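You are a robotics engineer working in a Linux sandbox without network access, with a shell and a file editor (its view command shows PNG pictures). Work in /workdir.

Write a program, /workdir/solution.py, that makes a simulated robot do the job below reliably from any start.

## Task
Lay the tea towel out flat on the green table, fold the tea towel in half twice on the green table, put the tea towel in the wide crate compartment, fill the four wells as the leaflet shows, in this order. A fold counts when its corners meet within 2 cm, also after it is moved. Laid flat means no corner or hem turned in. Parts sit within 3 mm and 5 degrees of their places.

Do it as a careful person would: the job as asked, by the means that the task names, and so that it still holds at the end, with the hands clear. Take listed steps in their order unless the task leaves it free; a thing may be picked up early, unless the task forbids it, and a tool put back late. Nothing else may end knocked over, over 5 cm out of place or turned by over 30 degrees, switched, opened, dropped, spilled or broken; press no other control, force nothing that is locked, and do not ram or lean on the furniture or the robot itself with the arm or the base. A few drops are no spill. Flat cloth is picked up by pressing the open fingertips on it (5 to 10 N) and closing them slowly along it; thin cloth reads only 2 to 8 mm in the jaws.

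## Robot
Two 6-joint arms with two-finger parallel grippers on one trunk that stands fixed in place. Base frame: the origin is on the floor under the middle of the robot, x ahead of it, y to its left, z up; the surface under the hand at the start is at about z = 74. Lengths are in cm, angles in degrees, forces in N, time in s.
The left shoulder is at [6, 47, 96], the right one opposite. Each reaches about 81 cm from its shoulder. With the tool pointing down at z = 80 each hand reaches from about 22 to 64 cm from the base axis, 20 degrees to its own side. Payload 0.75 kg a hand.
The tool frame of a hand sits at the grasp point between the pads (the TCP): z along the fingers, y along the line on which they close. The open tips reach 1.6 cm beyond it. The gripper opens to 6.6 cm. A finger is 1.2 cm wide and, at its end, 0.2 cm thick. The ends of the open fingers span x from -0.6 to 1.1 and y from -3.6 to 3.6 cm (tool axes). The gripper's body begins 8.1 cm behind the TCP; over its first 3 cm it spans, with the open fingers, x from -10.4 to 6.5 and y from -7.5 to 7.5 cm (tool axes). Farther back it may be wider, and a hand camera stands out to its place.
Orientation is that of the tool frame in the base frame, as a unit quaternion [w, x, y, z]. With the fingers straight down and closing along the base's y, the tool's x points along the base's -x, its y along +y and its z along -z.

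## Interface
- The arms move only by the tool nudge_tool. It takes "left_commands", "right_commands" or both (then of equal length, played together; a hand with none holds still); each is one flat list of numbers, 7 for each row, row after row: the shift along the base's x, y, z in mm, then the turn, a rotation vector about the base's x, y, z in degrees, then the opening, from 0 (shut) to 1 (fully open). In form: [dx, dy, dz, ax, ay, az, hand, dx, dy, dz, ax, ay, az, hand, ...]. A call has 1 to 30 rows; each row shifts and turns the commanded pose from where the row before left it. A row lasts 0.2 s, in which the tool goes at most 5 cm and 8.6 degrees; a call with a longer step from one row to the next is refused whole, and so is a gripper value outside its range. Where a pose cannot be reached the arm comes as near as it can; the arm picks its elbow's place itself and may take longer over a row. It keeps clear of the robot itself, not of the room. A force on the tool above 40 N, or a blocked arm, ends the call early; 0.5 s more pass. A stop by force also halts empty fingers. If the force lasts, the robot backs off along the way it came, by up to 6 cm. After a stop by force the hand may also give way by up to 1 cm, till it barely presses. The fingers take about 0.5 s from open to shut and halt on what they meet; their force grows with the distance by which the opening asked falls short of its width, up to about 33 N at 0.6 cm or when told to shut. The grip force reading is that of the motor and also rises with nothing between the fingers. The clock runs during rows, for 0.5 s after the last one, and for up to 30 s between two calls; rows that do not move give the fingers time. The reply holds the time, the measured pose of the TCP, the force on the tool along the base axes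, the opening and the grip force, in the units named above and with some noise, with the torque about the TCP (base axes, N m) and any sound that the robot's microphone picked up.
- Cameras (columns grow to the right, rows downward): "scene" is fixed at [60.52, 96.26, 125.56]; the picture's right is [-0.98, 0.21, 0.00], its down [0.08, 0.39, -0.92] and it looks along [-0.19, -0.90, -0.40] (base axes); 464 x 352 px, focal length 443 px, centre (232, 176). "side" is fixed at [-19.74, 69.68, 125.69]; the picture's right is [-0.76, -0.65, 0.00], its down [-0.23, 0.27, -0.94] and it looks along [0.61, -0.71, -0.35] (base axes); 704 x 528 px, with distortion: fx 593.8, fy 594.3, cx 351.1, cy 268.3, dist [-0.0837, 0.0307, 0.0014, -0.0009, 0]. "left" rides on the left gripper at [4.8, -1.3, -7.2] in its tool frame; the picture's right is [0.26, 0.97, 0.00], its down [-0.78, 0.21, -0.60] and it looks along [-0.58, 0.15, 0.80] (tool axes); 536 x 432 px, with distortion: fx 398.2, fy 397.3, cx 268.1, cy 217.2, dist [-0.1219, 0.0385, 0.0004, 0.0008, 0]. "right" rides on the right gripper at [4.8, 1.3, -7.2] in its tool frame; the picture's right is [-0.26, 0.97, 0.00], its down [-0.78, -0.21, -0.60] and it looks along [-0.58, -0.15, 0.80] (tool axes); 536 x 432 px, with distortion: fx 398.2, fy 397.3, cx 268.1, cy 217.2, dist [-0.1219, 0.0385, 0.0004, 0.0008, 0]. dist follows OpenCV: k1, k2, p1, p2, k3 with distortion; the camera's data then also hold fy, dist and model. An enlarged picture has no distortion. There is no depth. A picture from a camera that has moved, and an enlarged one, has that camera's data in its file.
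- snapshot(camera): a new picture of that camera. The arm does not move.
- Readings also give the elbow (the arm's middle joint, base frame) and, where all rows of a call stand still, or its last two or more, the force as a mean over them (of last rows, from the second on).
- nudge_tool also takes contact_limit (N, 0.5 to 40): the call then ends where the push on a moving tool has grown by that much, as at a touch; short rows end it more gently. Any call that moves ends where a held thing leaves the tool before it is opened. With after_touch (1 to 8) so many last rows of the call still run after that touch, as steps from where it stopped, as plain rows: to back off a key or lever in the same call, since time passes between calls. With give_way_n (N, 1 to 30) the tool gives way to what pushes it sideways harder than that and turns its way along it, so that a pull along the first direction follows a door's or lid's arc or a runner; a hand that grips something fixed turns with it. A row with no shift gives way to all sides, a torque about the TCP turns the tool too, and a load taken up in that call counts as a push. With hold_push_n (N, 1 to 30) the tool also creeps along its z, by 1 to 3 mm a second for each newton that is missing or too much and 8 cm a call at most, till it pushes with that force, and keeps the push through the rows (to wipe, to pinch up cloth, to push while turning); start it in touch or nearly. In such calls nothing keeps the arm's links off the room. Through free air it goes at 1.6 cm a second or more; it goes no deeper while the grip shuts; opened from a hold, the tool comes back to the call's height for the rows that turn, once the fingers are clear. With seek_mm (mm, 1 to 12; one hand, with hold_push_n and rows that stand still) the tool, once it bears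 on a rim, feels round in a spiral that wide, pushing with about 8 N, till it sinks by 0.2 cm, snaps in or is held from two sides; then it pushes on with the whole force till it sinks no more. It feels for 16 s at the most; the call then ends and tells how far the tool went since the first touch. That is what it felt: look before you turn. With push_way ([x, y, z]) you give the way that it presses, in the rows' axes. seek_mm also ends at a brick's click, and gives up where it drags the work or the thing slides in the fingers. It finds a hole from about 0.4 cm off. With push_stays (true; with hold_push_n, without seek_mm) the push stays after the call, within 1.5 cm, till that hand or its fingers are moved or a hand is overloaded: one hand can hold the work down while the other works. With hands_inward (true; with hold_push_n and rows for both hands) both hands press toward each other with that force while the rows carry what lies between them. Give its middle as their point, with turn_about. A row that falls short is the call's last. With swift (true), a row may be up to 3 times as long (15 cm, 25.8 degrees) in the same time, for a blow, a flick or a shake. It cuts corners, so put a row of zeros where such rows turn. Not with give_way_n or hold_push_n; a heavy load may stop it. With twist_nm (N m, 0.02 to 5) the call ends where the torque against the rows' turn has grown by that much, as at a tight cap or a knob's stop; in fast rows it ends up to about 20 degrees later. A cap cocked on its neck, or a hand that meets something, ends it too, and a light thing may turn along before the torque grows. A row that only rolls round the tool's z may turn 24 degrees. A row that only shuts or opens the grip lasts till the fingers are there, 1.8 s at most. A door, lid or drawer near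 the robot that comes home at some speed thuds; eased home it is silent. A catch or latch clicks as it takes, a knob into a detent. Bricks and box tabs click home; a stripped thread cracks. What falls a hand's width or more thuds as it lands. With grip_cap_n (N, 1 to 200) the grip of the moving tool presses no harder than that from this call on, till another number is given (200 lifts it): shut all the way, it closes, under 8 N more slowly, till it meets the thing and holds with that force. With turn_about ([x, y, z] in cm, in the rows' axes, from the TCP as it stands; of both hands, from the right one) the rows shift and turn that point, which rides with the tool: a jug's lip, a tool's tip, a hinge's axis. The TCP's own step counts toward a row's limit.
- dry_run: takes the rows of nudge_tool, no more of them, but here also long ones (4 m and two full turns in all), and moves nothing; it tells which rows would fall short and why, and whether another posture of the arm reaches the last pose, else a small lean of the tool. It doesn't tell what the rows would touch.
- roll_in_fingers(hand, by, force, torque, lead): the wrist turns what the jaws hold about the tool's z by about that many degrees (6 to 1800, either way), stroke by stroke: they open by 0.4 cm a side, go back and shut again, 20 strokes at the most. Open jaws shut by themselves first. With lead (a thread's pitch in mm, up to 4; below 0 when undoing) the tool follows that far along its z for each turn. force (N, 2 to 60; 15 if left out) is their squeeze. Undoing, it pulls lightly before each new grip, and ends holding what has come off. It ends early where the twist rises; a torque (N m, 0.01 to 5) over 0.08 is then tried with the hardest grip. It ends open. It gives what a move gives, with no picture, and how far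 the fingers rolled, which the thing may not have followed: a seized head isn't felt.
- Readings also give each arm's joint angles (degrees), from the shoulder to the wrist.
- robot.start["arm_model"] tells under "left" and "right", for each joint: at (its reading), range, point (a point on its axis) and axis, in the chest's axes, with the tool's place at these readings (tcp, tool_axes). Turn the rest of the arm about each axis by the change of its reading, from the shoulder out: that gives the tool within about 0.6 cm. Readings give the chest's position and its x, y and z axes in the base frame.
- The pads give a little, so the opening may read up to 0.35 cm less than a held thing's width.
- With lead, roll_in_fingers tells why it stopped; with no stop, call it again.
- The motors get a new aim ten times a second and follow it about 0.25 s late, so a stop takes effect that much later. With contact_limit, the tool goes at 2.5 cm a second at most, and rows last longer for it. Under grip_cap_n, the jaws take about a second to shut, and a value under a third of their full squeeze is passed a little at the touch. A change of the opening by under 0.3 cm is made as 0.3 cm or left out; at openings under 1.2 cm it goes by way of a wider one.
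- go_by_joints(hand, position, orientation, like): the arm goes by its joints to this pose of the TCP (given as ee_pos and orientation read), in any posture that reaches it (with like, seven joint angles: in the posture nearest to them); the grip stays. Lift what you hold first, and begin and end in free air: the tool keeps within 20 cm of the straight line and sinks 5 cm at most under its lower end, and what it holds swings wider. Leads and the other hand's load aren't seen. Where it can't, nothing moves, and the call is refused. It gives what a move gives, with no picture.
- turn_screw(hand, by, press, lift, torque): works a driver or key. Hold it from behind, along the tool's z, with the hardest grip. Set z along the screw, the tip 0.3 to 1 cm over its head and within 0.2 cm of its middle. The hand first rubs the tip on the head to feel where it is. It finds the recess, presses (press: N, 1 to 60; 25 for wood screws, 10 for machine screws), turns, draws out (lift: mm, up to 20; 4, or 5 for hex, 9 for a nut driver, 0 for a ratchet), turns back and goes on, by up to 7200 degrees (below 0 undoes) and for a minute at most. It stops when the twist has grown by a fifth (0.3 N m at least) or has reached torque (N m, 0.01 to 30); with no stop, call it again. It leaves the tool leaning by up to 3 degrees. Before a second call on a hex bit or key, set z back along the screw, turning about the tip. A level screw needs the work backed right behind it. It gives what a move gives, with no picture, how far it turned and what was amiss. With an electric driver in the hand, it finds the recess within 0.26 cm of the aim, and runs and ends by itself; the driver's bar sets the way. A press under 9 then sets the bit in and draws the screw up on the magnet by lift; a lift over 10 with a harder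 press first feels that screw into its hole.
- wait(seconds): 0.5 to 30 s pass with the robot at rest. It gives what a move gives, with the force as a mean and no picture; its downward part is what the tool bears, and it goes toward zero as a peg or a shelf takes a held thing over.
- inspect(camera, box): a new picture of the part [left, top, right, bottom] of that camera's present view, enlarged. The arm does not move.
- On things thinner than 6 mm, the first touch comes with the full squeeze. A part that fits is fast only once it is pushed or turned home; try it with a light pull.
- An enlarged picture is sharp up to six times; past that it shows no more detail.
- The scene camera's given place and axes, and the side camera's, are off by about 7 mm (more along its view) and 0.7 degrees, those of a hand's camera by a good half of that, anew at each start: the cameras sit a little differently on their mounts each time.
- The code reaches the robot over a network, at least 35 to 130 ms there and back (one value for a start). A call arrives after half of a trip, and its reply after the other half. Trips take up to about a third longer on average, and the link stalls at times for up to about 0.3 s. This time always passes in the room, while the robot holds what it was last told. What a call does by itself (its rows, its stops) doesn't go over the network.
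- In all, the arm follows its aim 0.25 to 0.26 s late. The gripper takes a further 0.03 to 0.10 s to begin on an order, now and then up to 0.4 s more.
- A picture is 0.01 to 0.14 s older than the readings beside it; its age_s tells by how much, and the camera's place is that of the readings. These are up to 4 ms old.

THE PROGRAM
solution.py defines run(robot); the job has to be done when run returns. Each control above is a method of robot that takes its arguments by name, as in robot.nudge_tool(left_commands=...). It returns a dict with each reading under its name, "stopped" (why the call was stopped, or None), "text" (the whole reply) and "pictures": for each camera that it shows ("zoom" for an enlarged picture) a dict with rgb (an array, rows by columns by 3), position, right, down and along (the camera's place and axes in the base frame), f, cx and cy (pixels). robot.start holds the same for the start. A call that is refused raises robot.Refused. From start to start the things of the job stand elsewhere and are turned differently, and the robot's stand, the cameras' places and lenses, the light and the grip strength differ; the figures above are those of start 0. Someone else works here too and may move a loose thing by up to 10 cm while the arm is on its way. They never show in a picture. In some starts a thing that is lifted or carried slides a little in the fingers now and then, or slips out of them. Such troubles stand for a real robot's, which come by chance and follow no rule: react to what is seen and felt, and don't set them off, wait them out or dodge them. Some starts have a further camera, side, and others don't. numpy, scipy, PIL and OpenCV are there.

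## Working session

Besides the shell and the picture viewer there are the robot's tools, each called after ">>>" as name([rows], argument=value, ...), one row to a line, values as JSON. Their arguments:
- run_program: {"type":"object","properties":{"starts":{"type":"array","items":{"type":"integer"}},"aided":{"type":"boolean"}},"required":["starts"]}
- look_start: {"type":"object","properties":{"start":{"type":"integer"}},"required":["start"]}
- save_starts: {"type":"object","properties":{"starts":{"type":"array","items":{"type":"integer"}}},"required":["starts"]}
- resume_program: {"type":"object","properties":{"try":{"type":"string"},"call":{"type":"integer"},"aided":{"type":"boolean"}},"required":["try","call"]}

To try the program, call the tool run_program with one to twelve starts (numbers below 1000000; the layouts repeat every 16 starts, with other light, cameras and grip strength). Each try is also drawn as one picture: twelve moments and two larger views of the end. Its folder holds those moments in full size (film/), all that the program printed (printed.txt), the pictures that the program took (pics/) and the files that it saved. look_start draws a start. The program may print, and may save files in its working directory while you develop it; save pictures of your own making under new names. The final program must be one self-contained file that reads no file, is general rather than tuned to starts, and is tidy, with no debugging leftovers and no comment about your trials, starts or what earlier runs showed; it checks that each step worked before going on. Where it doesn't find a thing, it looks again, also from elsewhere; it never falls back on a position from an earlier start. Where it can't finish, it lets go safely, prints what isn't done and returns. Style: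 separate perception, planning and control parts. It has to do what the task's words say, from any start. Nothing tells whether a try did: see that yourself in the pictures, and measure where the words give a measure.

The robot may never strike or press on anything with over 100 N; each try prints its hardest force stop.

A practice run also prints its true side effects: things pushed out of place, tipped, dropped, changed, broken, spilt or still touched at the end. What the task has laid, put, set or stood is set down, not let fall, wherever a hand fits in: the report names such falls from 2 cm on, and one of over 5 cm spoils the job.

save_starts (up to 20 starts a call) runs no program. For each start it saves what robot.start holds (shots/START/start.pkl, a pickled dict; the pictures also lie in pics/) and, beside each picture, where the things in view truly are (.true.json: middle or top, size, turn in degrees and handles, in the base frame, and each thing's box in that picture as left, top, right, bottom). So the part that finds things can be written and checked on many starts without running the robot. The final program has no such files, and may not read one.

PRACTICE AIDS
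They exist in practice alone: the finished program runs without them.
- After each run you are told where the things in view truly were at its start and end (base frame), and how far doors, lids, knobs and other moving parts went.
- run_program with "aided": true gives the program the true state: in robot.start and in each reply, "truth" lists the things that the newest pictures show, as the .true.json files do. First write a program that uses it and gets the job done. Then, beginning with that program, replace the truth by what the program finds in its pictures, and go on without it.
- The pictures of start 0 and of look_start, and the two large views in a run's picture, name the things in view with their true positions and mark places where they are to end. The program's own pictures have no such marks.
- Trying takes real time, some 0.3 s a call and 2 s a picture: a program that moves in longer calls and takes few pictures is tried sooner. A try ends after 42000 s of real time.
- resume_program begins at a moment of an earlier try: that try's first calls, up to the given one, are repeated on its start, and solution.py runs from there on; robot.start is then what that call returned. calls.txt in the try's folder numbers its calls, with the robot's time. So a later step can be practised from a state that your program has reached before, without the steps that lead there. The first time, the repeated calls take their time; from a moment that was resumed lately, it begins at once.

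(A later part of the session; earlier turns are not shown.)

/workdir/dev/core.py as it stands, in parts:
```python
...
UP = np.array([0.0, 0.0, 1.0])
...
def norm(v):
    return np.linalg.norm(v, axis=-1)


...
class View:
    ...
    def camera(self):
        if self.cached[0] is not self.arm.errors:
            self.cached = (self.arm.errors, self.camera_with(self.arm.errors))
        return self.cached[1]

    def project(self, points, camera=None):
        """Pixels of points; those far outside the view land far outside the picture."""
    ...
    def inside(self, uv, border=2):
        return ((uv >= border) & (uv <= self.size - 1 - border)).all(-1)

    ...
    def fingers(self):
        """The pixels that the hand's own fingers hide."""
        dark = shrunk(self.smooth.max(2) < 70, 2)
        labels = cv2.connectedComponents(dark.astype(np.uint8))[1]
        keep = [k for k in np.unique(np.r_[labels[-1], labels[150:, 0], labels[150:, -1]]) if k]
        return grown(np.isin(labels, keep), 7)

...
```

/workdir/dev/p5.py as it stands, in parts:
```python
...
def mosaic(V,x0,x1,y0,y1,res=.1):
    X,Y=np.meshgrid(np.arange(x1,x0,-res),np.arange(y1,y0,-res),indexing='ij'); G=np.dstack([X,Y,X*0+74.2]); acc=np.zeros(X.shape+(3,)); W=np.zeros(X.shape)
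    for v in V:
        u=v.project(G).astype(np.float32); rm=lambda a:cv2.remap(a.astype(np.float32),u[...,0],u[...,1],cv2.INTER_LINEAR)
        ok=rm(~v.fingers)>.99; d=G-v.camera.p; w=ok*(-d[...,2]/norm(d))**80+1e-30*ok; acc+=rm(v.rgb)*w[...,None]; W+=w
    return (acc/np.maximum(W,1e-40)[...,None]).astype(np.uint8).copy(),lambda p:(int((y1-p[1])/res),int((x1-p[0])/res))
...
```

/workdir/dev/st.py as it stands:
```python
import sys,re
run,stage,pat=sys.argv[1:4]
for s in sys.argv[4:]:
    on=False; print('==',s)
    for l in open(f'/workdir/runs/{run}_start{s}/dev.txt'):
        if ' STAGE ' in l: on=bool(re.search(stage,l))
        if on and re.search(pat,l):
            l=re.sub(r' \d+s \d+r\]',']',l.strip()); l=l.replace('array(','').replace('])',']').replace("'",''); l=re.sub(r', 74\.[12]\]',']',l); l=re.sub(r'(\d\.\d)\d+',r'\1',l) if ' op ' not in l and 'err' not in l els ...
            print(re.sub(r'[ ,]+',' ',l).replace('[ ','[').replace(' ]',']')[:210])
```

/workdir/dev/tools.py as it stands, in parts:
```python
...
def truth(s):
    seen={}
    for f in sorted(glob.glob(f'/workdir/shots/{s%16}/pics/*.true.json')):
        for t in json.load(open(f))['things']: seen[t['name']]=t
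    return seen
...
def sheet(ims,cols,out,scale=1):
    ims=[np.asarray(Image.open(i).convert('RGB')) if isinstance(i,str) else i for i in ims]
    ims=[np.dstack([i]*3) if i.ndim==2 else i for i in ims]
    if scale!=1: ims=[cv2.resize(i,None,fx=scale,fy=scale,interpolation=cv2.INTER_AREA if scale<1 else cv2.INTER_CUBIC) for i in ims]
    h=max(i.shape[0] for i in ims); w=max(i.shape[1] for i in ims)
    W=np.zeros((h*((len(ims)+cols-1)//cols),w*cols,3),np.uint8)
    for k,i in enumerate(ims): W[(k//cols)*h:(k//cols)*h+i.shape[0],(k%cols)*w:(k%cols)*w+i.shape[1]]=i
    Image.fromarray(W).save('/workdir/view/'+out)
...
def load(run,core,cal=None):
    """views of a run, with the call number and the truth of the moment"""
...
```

```bash
cd /workdir/dev; python3 st.py 020 'fold_|pack' '\] is |held o|drawn o|FAIL|pinched [lr]|crate|depth' 101 105 109 110 | cut -c1-150
```

```text
== 101
[121] pinched l tip [42.5 30.73 76.65] err [-0.35 -0.12 -0.05] op 0.24 F [2.8 -0.9 -5.4]
[121] pinched r tip [41.41 -9.6 76.46] err [-0.26 -0.34 -0.24] op 0.24 F [-0.1 0.2 -4.1]
[127] held open 0.4 top 76.9 [[34.9 -10.9] [34.4 -10.3] [33.9 35.1] [35.2 34.6 74.3]]
[136] is open 0.5 top 76.2 [[34.8 -10.9] [34.4 -10.3] [33.7 35.1] [35.1 34.6]]
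[148] is open 0.5 top 76.4 [[30.0 12.4] [29.6 13.0] [29.0 58.4 73.4] [30.3 58.0 73.7]]
[162] is open 0.4 top 76.4 [[30.1 13.6] [29.6 14.2] [28.9 58.2 71.5] [30.2 57.4 71.3]]
[169] depth 2.4
[171] drawn open 0.4 top 87.3 [[29.8 18.0] [29.3 18.6] [32.4 61.7 83.2] [35.2 59.1 82.1]]
[184] is open 0.2 top 78.2 [[29.8 17.8] [29.0 18.4] [29.7 18.1 74.6] [31.1 19.2 74.8]]
[194] is open 0.2 top 78.1 [[33.8 -9.4] [32.9 -8.8] [33.6 -9.2 74.6] [35.0 -8.1 74.8]]
[199] pinched r tip [41.65 -5.36 76.85] err [0.16 0.1 0.07] op 0.38 F [1.5 1.6 -4.8]
[202] held open 0.2 top 79.7 [[37.9 -9.7] [37.6 -9.3 74.3] [37.1 -9.4 77.3] [36.6 -7.7 79.1]]
[208] is open 0.2 top 77.5 [[36.2 -10.4] [34.8 -10.5] [35.7 -10.6 74.5] [36.3 -9.5 74.6]]
[214] pinched r tip [42.21 -4.81 77.03] err [0.11 0.28 0.25] op 0.45 F [0. -0.9 -5.]
[217] held open 0.2 top 80.0 [[38.4 -9.4 75.9] [38.0 -9.3 75.5] [36.4 -9.2 79.0] [36.4 -7.8 79.7]]
[223] is open 0.2 top 76.6 [[36.6 -10.4] [35.5 -10.6] [36.1 -10.8 74.6] [36.7 -9.9 74.7]]
[230] pinched r tip [42.37 -3.93 76.97] err [-0.17 0.2 0.19] op 0.38 F [10.4 9.8 -2.5]
[235] held open 0.2 top 79.1 [[52.5 -34.9 75.3] [51.8 -35.6 74.6] [51.3 -38.0 78.0] [49.9 -37.3 79.1]]
[241] in crate [360.2 0.0]
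[243] crate open 0.2 top 76.8 [[52.8 -35.0 74.6] [52.4 -37.4 74.7] [51.8 -38.6 76.4] [51.5 -37.9 76.5]]
== 105
[209] pinched l tip [43.19 20.21 77.01] err [0.44 -0.24 0.31] op 0.0 F [5.2 -3.5 -3.9]
[209] pinched r tip [42.08 -19.65 76.43] err [-0.44 0.03 -0.27] op 0.27 F [3.8 3. -4.9]
[212] FAILURE a pinch missed the towel [practice main run fold_lengthwise pinch]
== 109
[210] pinched l tip [43.56 16.74 76.61] err [-0.42 -0.25 -0.09] op 0.23 F [8.1 -6.2 -5.1]
[210] pinched r tip [43.65 -23.14 76.43] err [-0.39 -0.32 -0.27] op 0.23 F [-0.4 -0.4 -5.9]
[216] held open 0.5 top 77.0 [[35.5 -25.5] [39.0 -24.5 74.3] [38.1 19.2 74.3] [36.7 19.7 74.8]]
[225] is open 0.5 top 76.7 [[35.5 -25.5] [38.9 -24.5 74.3] [38.0 19.1 74.3] [36.6 19.7 74.8]]
[241] is open 0.5 top 76.6 [[35.7 -24.2] [39.1 -23.1 74.3] [36.9 20.9 74.3] [35.6 21.2 74.8]]
[254] is open 0.5 top 76.5 [[31.0 -1.6] [34.4 -0.5 74.3] [32.3 42.6 72.3] [30.8 43.0 72.0]]
[261] depth 2.4
[263] drawn open 0.4 top 87.2 [[30.2 10.8] [33.6 11.7 74.3] [34.1 53.0 83.0] [34.6 54.0 81.1]]
[276] is open 0.2 top 78.1 [[30.2 11.0] [33.4 11.3 74.3] [33.0 11.9 75.1] [31.6 11.9 75.0]]
[287] is open 0.2 top 77.4 [[32.7 -8.7] [35.8 -8.4 74.3] [35.4 -7.9 74.9] [34.1 -8.0 74.7]]
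[292] pinched r tip [41.31 -4.5 76.73] err [0.2 0.17 -0.05] op 0.95 F [5.3 3.7 -4.5]
[298] held open 0.2 top 79.2 [[58.2 -52.6 74.6] [56.7 -49.8 75.8] [56.4 -50.7 77.4] [56.5 -51.8 77.0]]
[304] in crate [376.4 1.0]
[306] crate open 0.2 top 77.5 [[58.2 -53.6 74.6] [58.3 -50.3 74.6] [57.3 -51.2 75.2] [57.3 -52.6 74.8]]
== 110
[170] pinched l tip [42.79 15.41 76.58] err [-0.15 0.16 -0.12] op 0.24 F [6. -5.2 -4.7]
[170] pinched r tip [41.86 -24.65 76.37] err [-0.09 -0.2 -0.33] op 0.24 F [5.8 3.8 -4.7]
[176] held open 0.4 top 76.8 [[34.4 -24.6] [34.5 -23.8 74.5] [36.0 21.2 74.4] [39.5 17.5 74.8]]
[185] is open 0.5 top 76.8 [[34.4 -24.6] [34.4 -23.7 74.5] [35.5 21.1 74.8] [39.6 17.5 74.7]]
[197] is open 0.5 top 75.3 [[31.2 -7.1] [31.2 -6.2 74.5] [30.2 38.9 75.0] [34.5 35.5 74.5]]
[204] depth 2.4
[206] drawn open 0.4 top 88.3 [[30.7 12.4] [30.7 13.2 74.5] [32.4 55.6 84.1] [36.2 54.1 82.6]]
[219] is open 0.2 top 77.0 [[30.7 12.6] [30.4 13.4] [32.1 11.6] [32.9 12.8 77.0]]
[229] is open 0.2 top 77.0 [[33.1 -7.8] [32.8 -7.0] [34.4 -8.8] [35.2 -7.7 76.9]]
[234] pinched r tip [41.36 -4.93 76.58] err [-0.01 0.17 -0.2] op 1.12 F [2.1 1.9 -5.]
[240] held open 0.3 top 79.9 [[29.9 -25.7] [29.7 -26.2] [40.8 -48.2 74.6] [50.4 -50.2 74.6]]
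[246] in crate [211.6 10.0]
[248] crate open 0.3 top 79.8 [[29.9 -25.7] [29.7 -26.2] [40.6 -48.1 74.6] [49.8 -49.9 74.6]]
[248] FAILURE the towel does not lie folded inside the compartment [practice main run pack]
```

```bash
cd /workdir/dev; cat p5.py | head -40; python3 -c "import mujoco" ; for f in e*.py c[0-9].py t[0-9]*.py; do echo "$f: $(grep -m1 -E '^#|^"""' $f | cut -c1-110) $(grep -oE '^def [a-z_0-9]+' $f | sed 's/def //' | tr '\n' ' ' | cut -c1-120)"; done
```

```text
from tools import *
import core,time,sys
from core import *
N=('candle tin','wax melt bar','blue matchbox','small oil bottle'); ims=[]; res=.1
def mosaic(V,x0,x1,y0,y1,res=.1):
    X,Y=np.meshgrid(np.arange(x1,x0,-res),np.arange(y1,y0,-res),indexing='ij'); G=np.dstack([X,Y,X*0+74.2]); acc=np.zeros(X.shape+(3,)); W=np.zeros(X.shape)
    for v in V:
        u=v.project(G).astype(np.float32); rm=lambda a:cv2.remap(a.astype(np.float32),u[...,0],u[...,1],cv2.INTER_LINEAR)
        ok=rm(~v.fingers)>.99; d=G-v.camera.p; w=ok*(-d[...,2]/norm(d))**80+1e-30*ok; acc+=rm(v.rgb)*w[...,None]; W+=w
    return (acc/np.maximum(W,1e-40)[...,None]).astype(np.uint8).copy(),lambda p:(int((y1-p[1])/res),int((x1-p[0])/res))
if __name__=='__main__':
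  for s in [0,1,2,3,4,5,8,9,12,13,14,15]:
    arms,V=load(f'005_start{s}',core); V=V[:20]; T=truth(s); c=np.array(T['tea towel']['centre']); c0=T['green table']['top']
    top=TopView(V,(15,-90),(92,62),.3); ne=find_near_edge(top)
    B=[Block((c0[0]-12.95,c0[1]-30),0,CRATE_SIZE/2,77.6)]+[Block(T[n]['centre'],T[n]['yaw'],np.array(T[n]['size'])/2+.5,80) for n in N]
    V=sorted(V,key=lambda v:norm(v.camera.p[:2]-c[:2]))[:4]; t0=time.time()
    t=Towel(V,(ne+.7,-45),(80,c0[1]+58),B); H=sorted(t.hems(),key=lambda h:-h[0]); h=H[0][1]; C=np.array(T['tea towel']['own_corners'])[:,:2]
    print(s,'near %.1f'%(ne-c0[0]+34),'%.1fs'%(time.time()-t0),[('%.1f'%a,b.length) for a,b in H[:3]],h.corners['left'].p-C[2],h.corners['right'].p-C[3],t.unseen())
    im,px=mosaic(V,c[0]-21,c[0]+21,c[1]-24,c[1]+22)
    for p,se,st in zip(t.points,t.seen,t.striped[0]): cv2.circle(im,px(p),1,(0,0,255) if not se else (255,255,0) if st else (0,255,0))
    for k in h.corners.values(): cv2.line(im,px(k.p),px(k.p+k.a*5),(255,0,255),2); cv2.line(im,px(k.p),px(k.p+k.b*3),(0,255,255),2)
    ims.append(im)
  sheet(ims,4,'a.png')
e1.py:  run 
e10.py:  sure corners cpinch edge main scoop centre_fold wipe 
e11.py:  fold1 frame1 fold2 fold2 transfer main 
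e12.py:  fold1 end_pinch fold2 transfer main 
e13.py:  main 
e14.py:  main 
e15.py:  main 
e16.py:  main 
e17.py:  main 
e2.py:  run 
e3.py:  best_pinch main 
e4.py:  leaned upright tip_pose plan_pinch tw pinch final_spin hang_lay release overview main 
e5.py:  main 
e6.py:  main 
e7.py:  main 
e8.py:  sure cpinch main 
e9.py:  sure corners cpinch edge main 
c0.py:  
c1.py:  views masks hull_res undist silfit rectify 
c2.py:  seg rect circ model fingermask edges outer refine 
c3.py:  
c4.py:  qof grav 
c5.py:  prep pose epi calib 
c6.py:  grav 
c7.py:  grav 
c8.py:  parts res 
t0.py:  
t1.py:  
t10.py:  
t2.py:  seq 
t3.py:  
t4.py:  
t5.py:  
t6.py:  
t7.py:  
t8.py:  chroma 
t9.py:  
```

```bash
cd /workdir/dev; python3 st.py 020 'flatten' '\] is open 0\.[89]|DONE' 96 97 98 100 101 102 104 105 106 109 110 | cut -c1-150
```

```text
== 96
[159] is open 0.9 top 75.2 [[58.9 -21.7] [28.4 -20.3] [28.0 23.5] [58.6 23.7 75.1]]
[159] DONE flatten
== 97
[129] is open 0.9 top 76.4 [[59.2 -24.4] [28.3 -24.0] [26.3 16.5] [56.1 20.5 76.0]]
[153] is open 0.9 top 76.0 [[28.0 -25.2 75.8] [57.6 -24.3 76.0] [58.2 20.0 74.9] [26.9 19.8 74.5]]
[153] DONE flatten
== 98
[179] is open 0.9 top 75.6 [[58.2 -12.0] [27.5 -10.7] [28.2 33.7] [58.9 30.4]]
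[179] DONE flatten
== 100
[166] is open 0.9 top 75.6 [[58.4 -19.0] [27.3 -18.2] [26.8 25.3 74.5] [57.3 25.7 74.4]]
[166] DONE flatten
== 101
[114] is open 0.9 top 75.8 [[57.0 -12.2] [26.4 -9.6] [27.4 33.9] [57.6 33.1 74.3]]
[114] DONE flatten
== 102
[165] is open 0.9 top 76.6 [[58.3 -22.7] [31.6 -14.5] [25.9 20.8] [55.3 19.2]]
[189] is open 0.8 top 75.9 [[31.5 -20.1 75.0] [58.2 -18.8 74.8] [57.5 25.3 74.9] [32.0 23.4 74.5]]
[214] is open 0.8 top 77.4 [[30.6 -20.8 75.0] [56.0 -21.0 74.8] [57.6 23.7 74.7] [31.5 22.3 76.2]]
[239] is open 0.8 top 76.5 [[28.7 -20.6 75.8] [52.2 -20.3 74.8] [52.3 24.0 74.6] [26.3 22.6 76.2]]
[264] is open 0.8 top 76.6 [[27.9 -20.3 75.3] [53.0 -19.8 74.8] [52.8 24.4 74.6] [29.0 23.1 75.9]]
== 104
[193] is open 0.9 top 76.8 [[54.2 -29.1] [34.6 -23.6] [28.5 19.2] [58.3 15.3]]
[221] is open 0.8 top 77.6 [[51.9 -29.8] [32.7 -24.1] [28.8 19.6] [59.2 14.8]]
[249] is open 0.8 top 77.4 [[49.4 -30.7] [31.3 -24.2] [29.2 19.6] [59.3 13.2]]
== 105
[202] is open 0.9 top 75.4 [[58.4 -21.7] [28.3 -20.6] [27.5 23.1 75.2] [58.1 23.3]]
[202] DONE flatten
== 106
[177] is open 0.8 top 76.0 [[53.4 27.1] [29.8 21.0 74.4] [30.9 -20.9 74.7] [57.2 -17.3 75.1]]
[203] is open 0.8 top 75.8 [[32.7 24.3 74.5] [53.2 20.6] [56.3 -21.3] [33.1 -19.4 75.2]]
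[229] is open 0.8 top 75.8 [[53.3 27.7] [29.7 21.4 74.4] [30.7 -20.5 75.1] [57.3 -15.9 74.7]]
== 109
[203] is open 0.9 top 75.1 [[60.6 -25.5] [29.8 -24.7] [29.1 18.2] [59.9 19.7]]
[203] DONE flatten
== 110
[165] is open 0.9 top 75.4 [[58.1 -26.7 74.3] [27.5 -24.8 74.5] [27.0 18.6] [58.0 18.4 75.3]]
[165] DONE flatten
```

```bash
cd /workdir/dev; cat > m1.py <<'E'
from tools import *
import core,sys,re
from core import *
from p5 import mosaic
def flat_views(run,s,pat='DONE flatten',k=4):
    arms,V=load(f'{run}_start{s}',core)
    n=[int(l[1:].split()[0]) for l in open(f'/workdir/runs/{run}_start{s}/dev.txt') if re.search(pat,l)]
    return V,n
if __name__=='__main__':
    ims=[]
    for s in (96,97,98,100,101,105,109,110):
        V,n=flat_views('020',s); V=[v for v in V if n[0]-9<v.n<=n[0]]
        c=np.mean([v.truth['tea towel']['centre'] for v in V[-1:]],0)
        im,px=mosaic(V,23,64,c[1]-27,c[1]+27,.11); cv2.putText(im,str(s),(5,20),0,.7,(255,255,0),2); ims.append(im)
    sheet(ims,3,'a.png')
E
python3 m1.py
```

```text
(no output)
```

View /workdir/view/a.png

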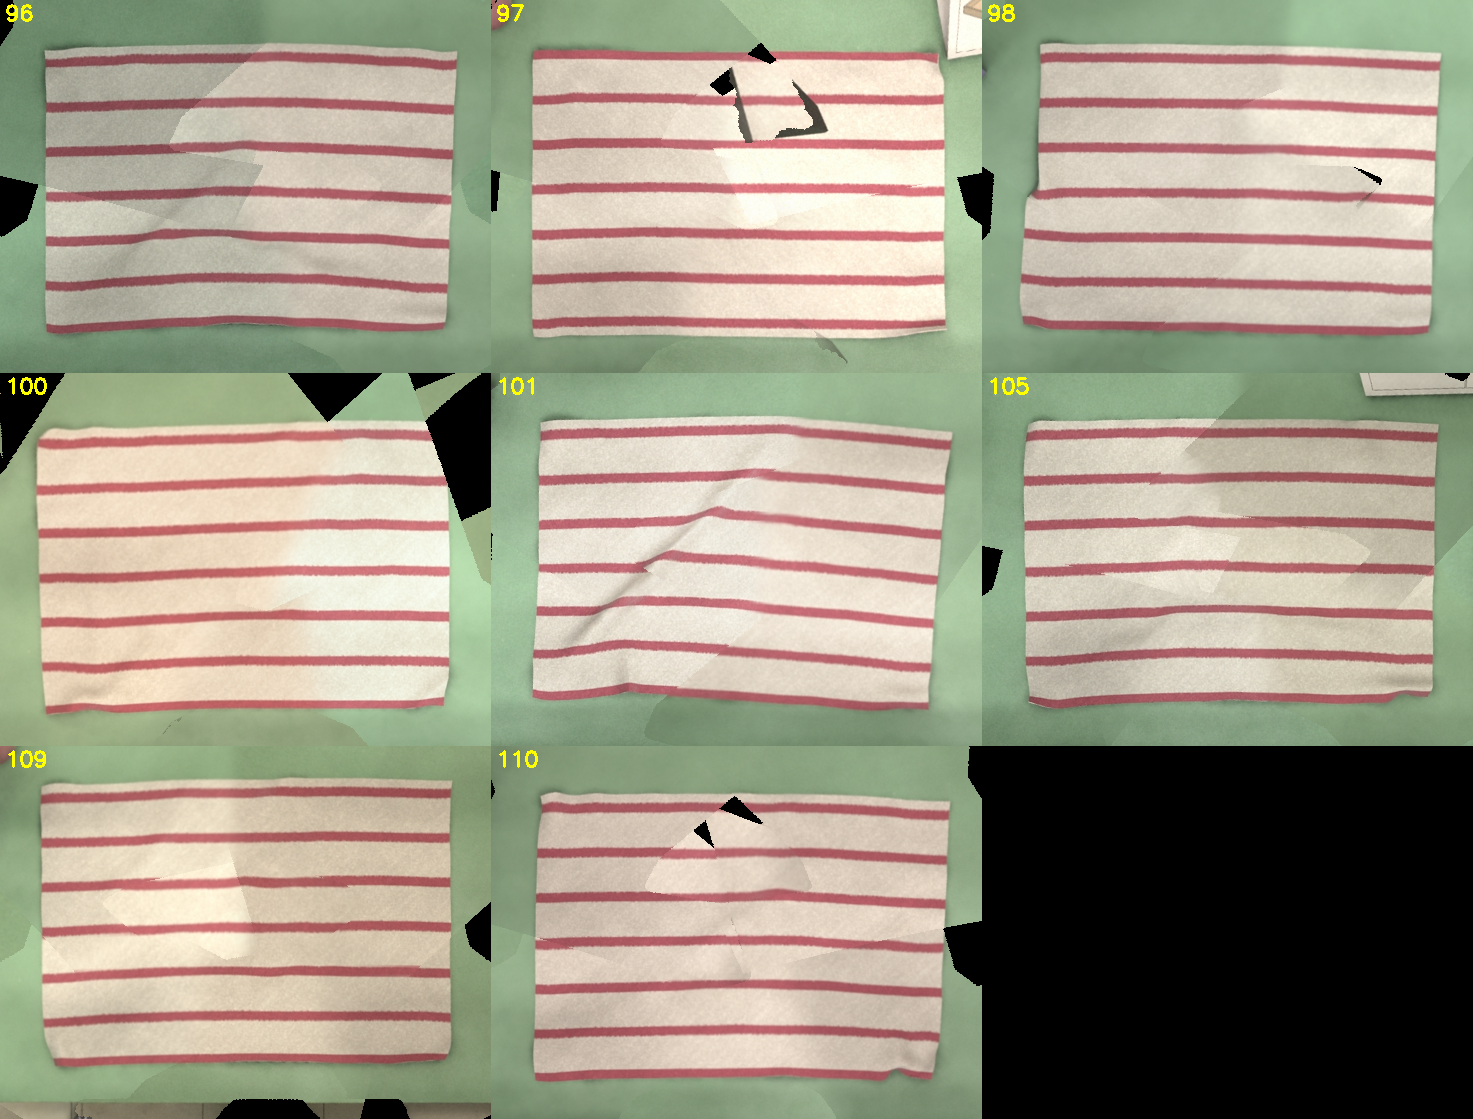

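```bash
cd /workdir/dev; cat > m2.py <<'E'
from m1 import *
ims=[]
for s in (96,97,98,100,101,109,110):
    V,n=flat_views('020',s,'DONE fold_lengthwise'); V=[v for v in V if n[0]-8<v.n<=n[0]]
    c=np.mean([v.truth['tea towel']['centre'] for v in V[-1:]],0)
    im,px=mosaic(V,31,55,c[1]-26,c[1]+26,.09); cv2.putText(im,str(s),(5,20),0,.7,(255,255,0),2); ims.append(im)
sheet(ims,2,'a.png')
ims=[]
for s in (96,97,98,100,101,109,110):
    V,n=flat_views('020',s,'DONE fold_across|GIVEN UP in fold_ac'); v=[v for v in V if v.n<=n[0]][-1]
    ims.append(v.rgb.copy()); cv2.putText(ims[-1],str(s),(5,20),0,.7,(255,255,0),2)
sheet(ims,3,'b.png')
E
python3 m2.py
```

```text
(no output)
```

View /workdir/view/a.png

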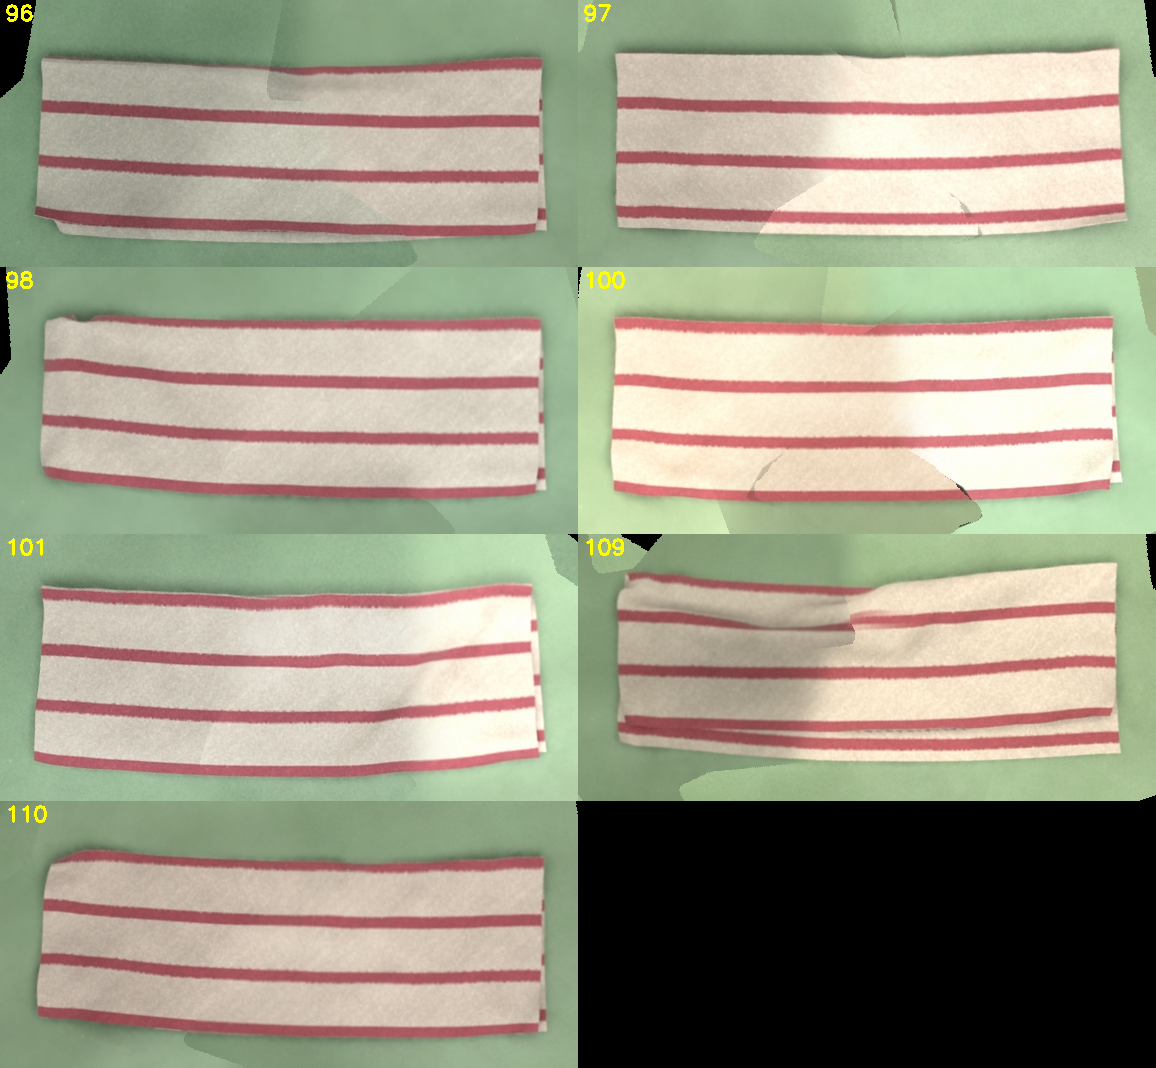

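View /workdir/view/b.png

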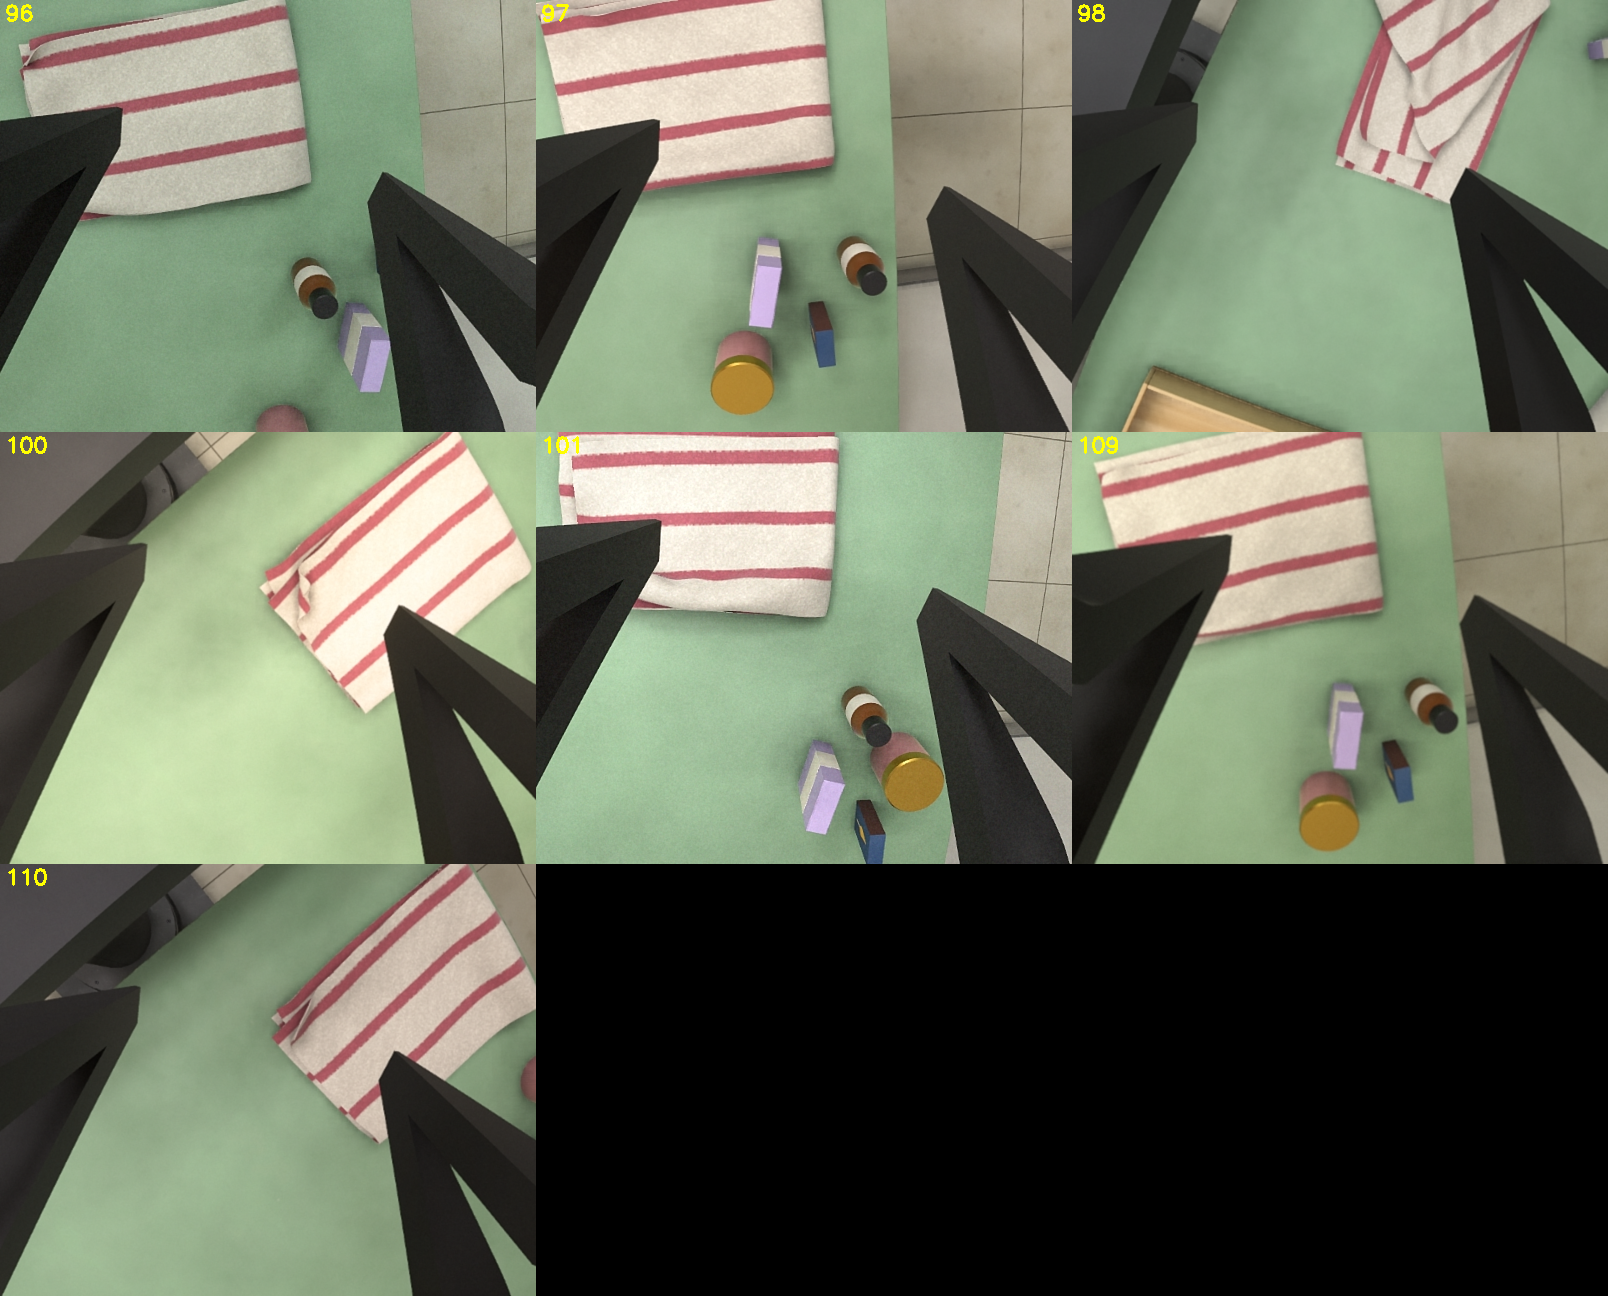

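```bash
cd /workdir/dev; cat > m3.py <<'E'
from m1 import *
ims=[]
def crop(v,p,r=6):
    uv=v.project(np.array(p)); k=r*398/norm(np.array(p)-v.camera.p)
    M=np.array([[k/130,0,uv[0]-k],[0,k/130,uv[1]-k]])
    return cv2.warpAffine(v.rgb,M,(260,260),flags=cv2.INTER_CUBIC|cv2.WARP_INVERSE_MAP)
def best(V,p):
    V=[v for v in V if v.inside(v.project(np.array(p)),25) and not v.fingers[tuple(v.project(np.array(p)).astype(int)[::-1])]]
    return min(V,key=lambda v:norm(v.camera.p-p)) if V else None
if __name__=='__main__':
  for s in (96,97,98,100,105,110):
    V,n=flat_views('020',s); V=[v for v in V if n[0]-9<v.n<=n[0]]
    C=V[-1].truth['tea towel']['own_corners']
    for i,p in enumerate(C):
        v=best(V,p); im=crop(v,p) if v else np.zeros((260,260,3),np.uint8); cv2.putText(im,f'{s} c{i} {p[2]}',(5,20),0,.6,(255,255,0),2); ims.append(im)
  sheet([ims[j*4+i] for i in range(4) for j in range(6)],6,'a.png')
E
python3 m3.py
```

```text
(no output)
```

View /workdir/view/a.png

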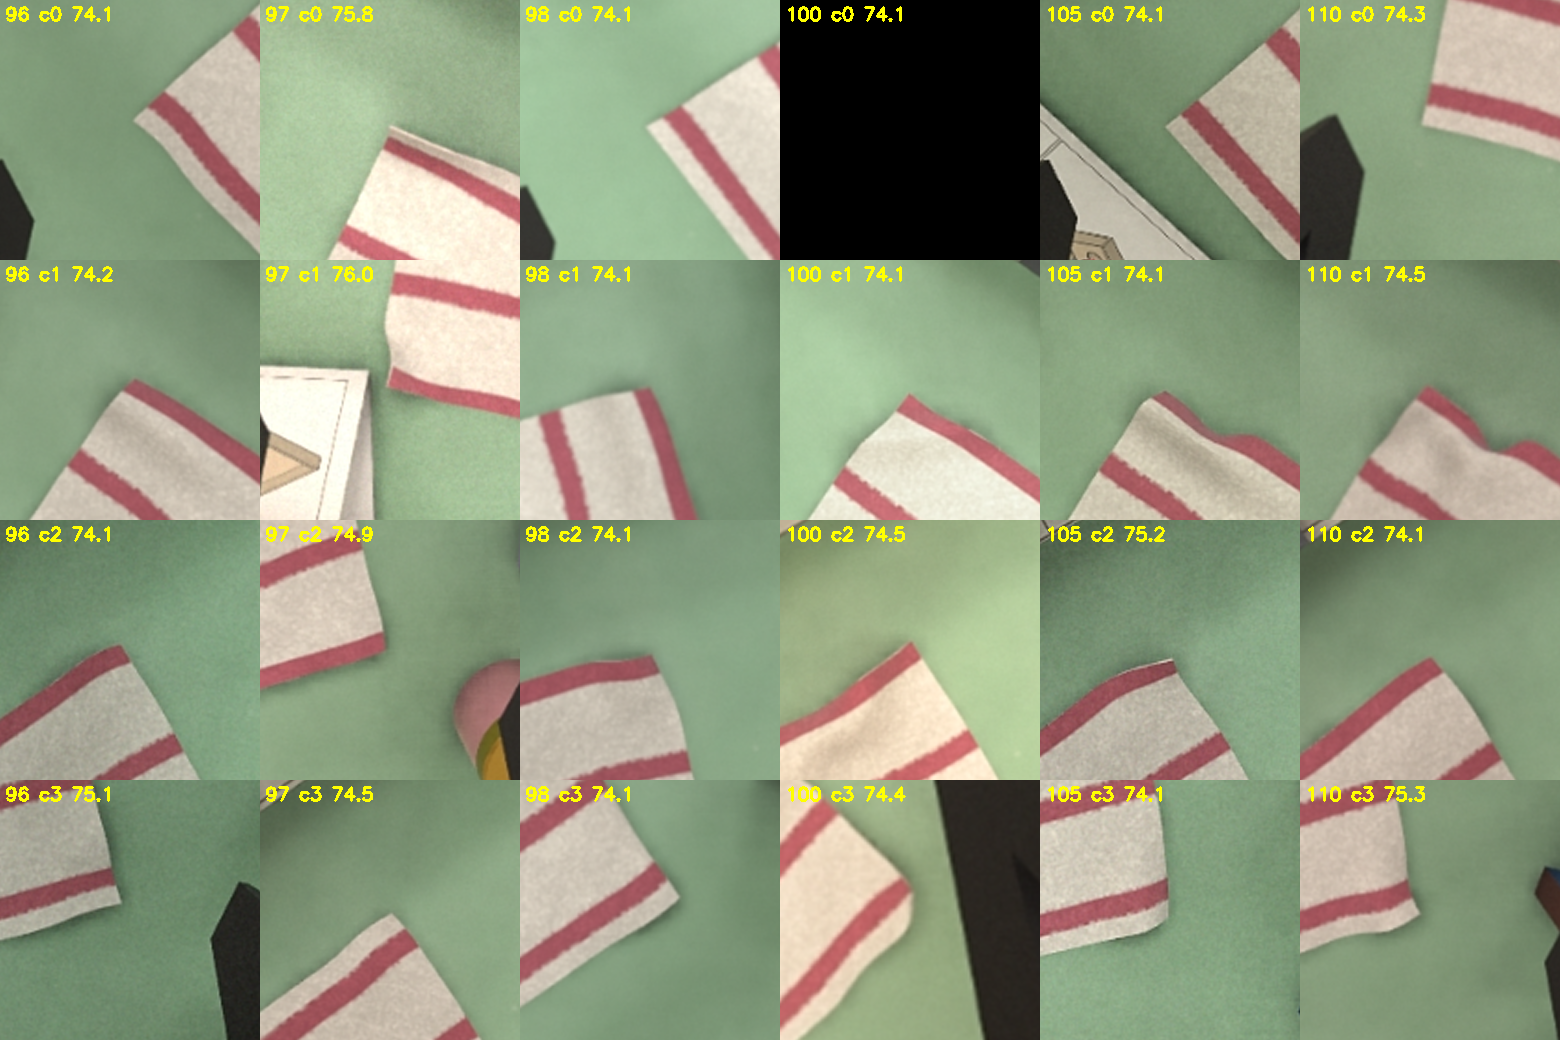

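```bash
cd /workdir/dev; sed -n '/^def scoop/,$p' e10.py | cut -c1-220; ls ../runs | cut -c1-3 | uniq -c | tr '\n' ' '; for r in $(ls -d ../runs/01[0-9]_* | awk -F_ '!s[$1]++'); do echo "$r: $(grep -c wipe $r/solution.py) $(grep -o '^def [a-z_0-9]*' $r/solution.py | tail -6 | tr '\n' ' ')"; done
```

```text
def scoop(g,h,e,out,inner,w,tilt,plow,want):
    G=edge(g,h,e,out,inner,w,want); n=along(out); Rt=turn_matrix(np.r_[across(n),0]*tilt); tip=at_height(G['at'],TABLE_Z); P=G['P']
    G['P']=raised(Pose(tip+Rt@(P.p-tip),Rt@P.R),math.sin(math.radians(tilt))*(w/2)); G['shift']=np.r_[-n*plow*w/2,-math.sin(math.radians(tilt))*w/2]
    return G
def centre_fold(g,G,length,end,way,pair):
    s={'left':1,'right':-1}; now={h:g.target(h).p for h in G}; mid=(now['left']+now['right'])/2; d=now['left']-now['right']; a0=heading(d); half=norm(d[:2])/2+.3; turn=wrap(pair-a0)
    at=lambda c,z,t:{h:upright(g,h,at_height(c+along(a0+turn*t)*half*s[h],z),G[h]['yaw']+turn*t,int(G[h].get('least',0)*(1-t))) for h in G}
    top=75.6+length; start=end-way*(length+3)
    poses=[at(mid[:2],mid[2]+(top+2-mid[2])*t,0) for t in(.5,1)]+[at(mid[:2]+(start-mid[:2])*t,top+2.5,t) for t in np.linspace(0,1,7)[1:]]
    g.move({h:[p[h] for p in poses] for h in G},speed=12,by_joints=True,rest=4); report(g,'hung'); both(g,'hung')
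    poses=[at(start+way*x,z,1) for x,z in((0,top+.8),(5,top-2.2),(4+length*.5,top-length*.5),(length+2,78),(length+3,76.6))]
    g.move({h:[p[h] for p in poses] for h in G},speed=9,by_joints=True); report(g,'laid'); tw(g,'laid')
def wipe(g,ways):
    g.jaws({h:3 for h in ways},3)
    def on(h,d,z):
        T=g.target(h); p=T.p+np.r_[ways[h]*d,z]
        return Pose(p,T.R) if g.arms[h].inverse(Pose(p,T.R),1) is not None else upright(g,h,p,heading(-T.R[:,0]))
    g.move({h:[on(h,4.5,0),on(h,5,3),on(h,1,11)] for h in ways},speed=9,by_joints=True); g.jaws({h:6.6 for h in ways},1)
      1 002       1 003       3 004      12 005       3 006       3 007       1 008       3 009       3 010      12 011      12 012      12 013      12 014      12 015      12 016      12 017      12 018      12 019      12 020 ../runs/010_start15: 0 def arch def corner_arch def park def sure def cpinch def main 
../runs/011_start19: 0 def park def sure def corners def cpinch def edge def main 
../runs/012_start19: 3 def cpinch def edge def main def scoop def centre_fold def wipe 
../runs/013_start19: 2 def fold1 def frame1 def fold2 def fold2 def transfer def main 
../runs/014_start19: 0 def flatten def fold1 def end_pinch def fold2 def transfer def main 
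../runs/015_start19: 0 def flatten def fold1 def skid def fold2 def transfer def main 
../runs/016_start19: 0 def flip_lay def flatten def fold1 def transfer def fold2 def main 
../runs/017_start19: 0 def fold2 def see def start_up def pass1 def cast def main 
../runs/018_start19: 0 def pass1 def cast def cast def offs def fold1 def main 
../runs/019_start19: 0 def cast def offs def fold1 def lay_back def centre_fold def main 
```

```bash
cd /workdir/dev; for d in ../runs/019_*; do echo == $d; grep -E ' open ' $d/dev.txt | sed -E 's/ [0-9]+s [0-9]+r\]/]/; s/, 74\.[12]\]/]/g; s/,//g' | cut -c1-130 | tail -9; done | head -70
```

```text
== ../runs/019_start19
[126] over2 open 0.25 top 84.2 [[30.6 12.7] [30.2 13.3] [30.2 16.0 81.0] [30.7 16.3 81.6]]
[130] held2 open 0.25 top 77.5 [[30.6 12.7] [30.0 13.3] [30.0 12.6 75.3] [30.7 12.4 75.6]]
[134] FOLD2 open 0.25 top 76.5 [[30.6 12.7] [30.0 13.3] [30.0 12.4 74.9] [30.5 12.3 75.0]]
[145] SKID open 0.26 top 76.4 [[32.8 -6.9] [32.3 -6.3] [32.3 -7.2 74.9] [32.8 -7.3 75.0]]
[153] gripped3 open 0.23 top 78.5 [[34.3 -6.1 75.8] [33.6 -5.8 76.2] [33.6 -6.4 76.2] [33.7 -6.3 77.2]]
[157] hang3 open 0.07 top 97.2 [[34.8 -34.9 93.6] [34.5 -35.7 94.4] [34.7 -36.0 95.3] [34.0 -35.9 96.4]]
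[160] held3 open 0.23 top 78.5 [[52.2 -36.2 74.6] [51.8 -36.6 74.7] [52.5 -36.5 76.4] [51.9 -36.3 77.6]]
[163] MOVED open 0.25 top 76.9 [[52.4 -36.6 74.6] [52.1 -37.3 74.6] [53.1 -37.4 74.6] [53.1 -37.2 74.9]]
[167] end open 0.25 top 76.9 [[52.4 -36.6 74.6] [52.1 -37.3 74.6] [53.1 -37.4 74.6] [53.1 -37.2 74.9]]
== ../runs/019_start21
[43] hang open 0.13 top 121.3 [[55.5 -21.5 79.9] [31.3 -13.0 77.4] [30.1 -8.8 121.3] [56.5 -11.2 120.3]]
[48] let go open 0.49 top 96.5 [[59.9 1.0] [32.5 -14.7] [31.3 17.6 96.5] [38.3 7.3 75.7]]
[57] hung open 0.09 top 107.2 [[64.7 -9.6 75.3] [63.8 -8.9 103.8] [62.8 32.4 107.2] [63.7 35.0 77.1]]
[61] laid open 0.93 top 77.8 [[57.1 -11.3] [29.1 -9.3 75.4] [29.6 32.4 77.8] [57.6 34.1 74.3]]
[70] lay open 0.97 top 75.1 [[57.1 -11.5] [26.8 -9.8] [26.8 34.0 74.6] [57.6 33.8 74.3]]
[80] gripped open 0.86 top 78.4 [[54.8 -11.2] [27.7 -10.0] [29.3 34.8] [54.8 34.1 74.3]]
[85] hungC open 0.13 top 93.2 [[51.5 -9.3 77.3] [50.0 -8.0 78.0] [49.3 36.4 79.1] [51.1 35.7 78.3]]
[90] held1 open 0.5 top 77.0 [[43.9 -9.4] [42.9 -8.3] [40.1 36.7] [43.4 36.0 74.3]]
[96] FOLD1 open 0.52 top 75.7 [[44.0 -9.3] [43.0 -8.2] [40.5 36.6] [43.7 35.9 74.3]]
== ../runs/019_start3
[139] over2 open 0.25 top 82.6 [[45.0 11.0 74.3] [44.4 11.3] [44.1 13.4 81.8] [44.1 13.7 80.8]]
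[143] held2 open 0.24 top 78.5 [[45.1 10.9 74.3] [44.5 11.2] [44.3 9.6 75.7] [44.2 10.0 75.3]]
[147] FOLD2 open 0.25 top 78.4 [[45.1 10.9] [44.5 11.2] [44.2 9.4 75.0] [44.2 9.8 74.8]]
[158] SKID open 0.25 top 78.4 [[48.9 -8.4] [48.3 -8.1] [48.1 -9.9 75.0] [48.0 -9.5 74.8]]
[168] gripped3 open 0.25 top 79.0 [[48.8 -8.4 74.3] [48.3 -8.1] [45.8 -9.6 77.3] [46.0 -8.9 74.7]]
[171] hang3 open 0.25 top 96.3 [[48.3 -9.0] [47.7 -8.3] [31.3 -23.0 93.5] [34.1 -25.8 91.3]]
[174] held3 open 0.29 top 79.5 [[48.1 -9.0 74.3] [47.5 -8.3] [47.3 -23.8 75.8] [46.5 -24.9 74.6]]
[177] MOVED open 0.3 top 79.6 [[48.1 -9.0 74.3] [47.5 -8.3] [47.1 -23.7 75.1] [46.2 -25.0 74.6]]
[181] end open 0.3 top 79.6 [[48.1 -9.0 74.3] [47.5 -8.3] [47.1 -23.7 75.1] [46.2 -25.0 74.6]]
== ../runs/019_start35
[129] over2 open 0.26 top 83.5 [[45.4 11.9 74.3] [44.8 12.6] [43.6 14.6 82.0] [44.8 14.4 80.5]]
[133] held2 open 0.25 top 77.1 [[45.5 11.7] [44.9 12.4] [43.9 10.4 75.7] [45.2 10.8 74.8]]
[137] FOLD2 open 0.26 top 76.1 [[45.5 11.7] [44.9 12.4] [44.2 10.4 74.7] [45.4 10.8 74.5]]
[148] SKID open 0.25 top 76.1 [[48.9 -8.7] [48.3 -8.0] [47.6 -10.0 74.7] [48.8 -9.6 74.5]]
[157] gripped3 open 0.24 top 79.4 [[48.2 -7.8] [48.7 -6.6] [46.3 -8.9 76.1] [47.7 -8.7 74.8]]
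[160] hang3 open 0.1 top 97.1 [[36.2 -28.1 91.5] [32.8 -22.5 76.7] [32.9 -23.7 94.6] [35.5 -27.3 91.2]]
[163] held3 open 0.24 top 78.1 [[49.4 -22.5 74.6] [35.0 -24.8 75.7] [52.2 -25.0 76.3] [51.1 -23.0 75.6]]
[166] MOVED open 0.25 top 77.5 [[49.1 -22.2 74.6] [34.8 -24.8 75.8] [52.7 -24.1 74.6] [51.0 -22.0 74.7]]
[170] end open 0.25 top 77.5 [[49.1 -22.2 74.6] [34.8 -24.8 75.8] [52.7 -24.1 74.6] [51.0 -22.0 74.7]]
== ../runs/019_start37
[29] parked open 0.28 top 80.9 [[38.0 18.8] [46.6 19.0] [59.7 20.2 76.7] [50.5 -5.7]]
[38] hang open 0.14 top 120.8 [[60.7 -12.7 79.0] [31.6 -12.0 77.1] [30.8 -8.5 120.8] [56.0 -11.5 119.9]]
[43] let go open 0.41 top 96.5 [[60.9 2.1] [33.8 -12.9] [31.9 17.9 96.5] [38.6 15.6]]
[52] hung open 0.1 top 107.1 [[65.9 -10.0 77.0] [63.2 -8.6 103.2] [63.5 32.9 107.1] [64.0 33.5 76.1]]
[56] laid open 0.9 top 77.9 [[57.3 -10.8] [28.1 -9.4 75.5] [30.0 32.9 77.9] [57.8 34.4]]
[65] lay open 0.97 top 75.1 [[56.7 -10.6] [25.8 -7.8] [27.0 35.2 74.9] [58.0 34.4]]
== ../runs/019_start5
[38] hang open 0.14 top 121.2 [[61.1 -13.5 79.7] [31.4 -11.4 77.5] [30.2 -8.9 121.2] [56.0 -11.8 120.2]]
[43] let go open 0.41 top 96.5 [[60.3 2.9] [33.7 -12.8] [31.6 17.4 96.5] [37.4 16.0]]
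[51] hung open 0.09 top 107.3 [[65.1 -9.5 75.4] [62.2 -9.6 105.1] [63.0 32.6 107.3] [63.7 35.2 77.3]]
[55] laid open 0.96 top 78.0 [[58.1 -11.1] [28.8 -9.3 77.2] [29.4 32.5 78.0] [59.7 34.2]]
[64] lay open 0.99 top 75.0 [[58.1 -11.2] [26.8 -9.6 74.6] [28.2 35.3] [59.5 34.1]]
[74] gripped open 0.91 top 77.8 [[55.8 -11.2] [28.2 -10.0] [29.1 35.2] [57.3 34.2]]
[79] hungC open 0.15 top 92.6 [[27.8 -9.7 77.1] [26.9 -8.9 77.1] [26.8 36.5 79.3] [30.0 33.3 76.7]]
[84] held1 open 0.5 top 76.5 [[34.1 -9.5] [33.7 -9.0] [34.3 36.2 76.1] [37.8 34.1]]
[90] FOLD1 open 0.5 top 76.1 [[34.1 -9.5] [33.7 -9.0] [34.7 36.3 76.1] [37.8 34.1]]
== ../runs/019_start51
[60] hung open 0.1 top 106.3 [[64.5 -12.8 77.1] [64.2 -10.2 104.1] [64.7 31.5 104.7] [65.9 31.5 75.0]]
[64] laid open 0.97 top 76.9 [[58.3 -12.1] [29.8 -10.1 75.6] [30.2 32.2 75.4] [59.6 33.1]]
[73] lay open 0.99 top 75.5 [[58.3 -12.1] [27.7 -10.2 74.3] [28.5 33.0] [59.6 33.1]]
[84] gripped open 0.88 top 78.3 [[57.1 -12.0] [30.1 -11.0] [30.7 33.9] [57.6 33.2]]
[89] hungC open 0.12 top 93.0 [[29.8 -8.9 77.4] [29.2 -8.3 77.9] [28.8 36.2 77.4] [29.3 36.0 77.4]]
[94] held1 open 0.49 top 77.0 [[35.9 -9.3] [35.0 -8.7] [35.3 36.4] [36.2 36.4]]
[100] FOLD1 open 0.5 top 76.1 [[35.8 -9.3] [35.0 -8.6] [35.2 36.4] [36.2 36.4]]
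[111] overhang open 0.51 top 76.2 [[37.3 7.5] [36.4 8.1] [29.9 52.6] [30.8 52.7]]
[120] gripped2 open 0.51 top 76.2 [[37.3 7.5] [36.4 8.1] [29.9 52.6] [30.8 52.7]]
== ../runs/019_start53
[38] hang open 0.12 top 121.2 [[59.0 -13.7 78.1] [28.4 -12.0 79.1] [31.3 -8.1 120.9] [57.0 -11.4 120.4]]
[43] let go open 0.4 top 96.2 [[56.7 0.0] [28.7 -13.5] [33.1 17.3 96.2] [38.4 5.5 74.9]]
```

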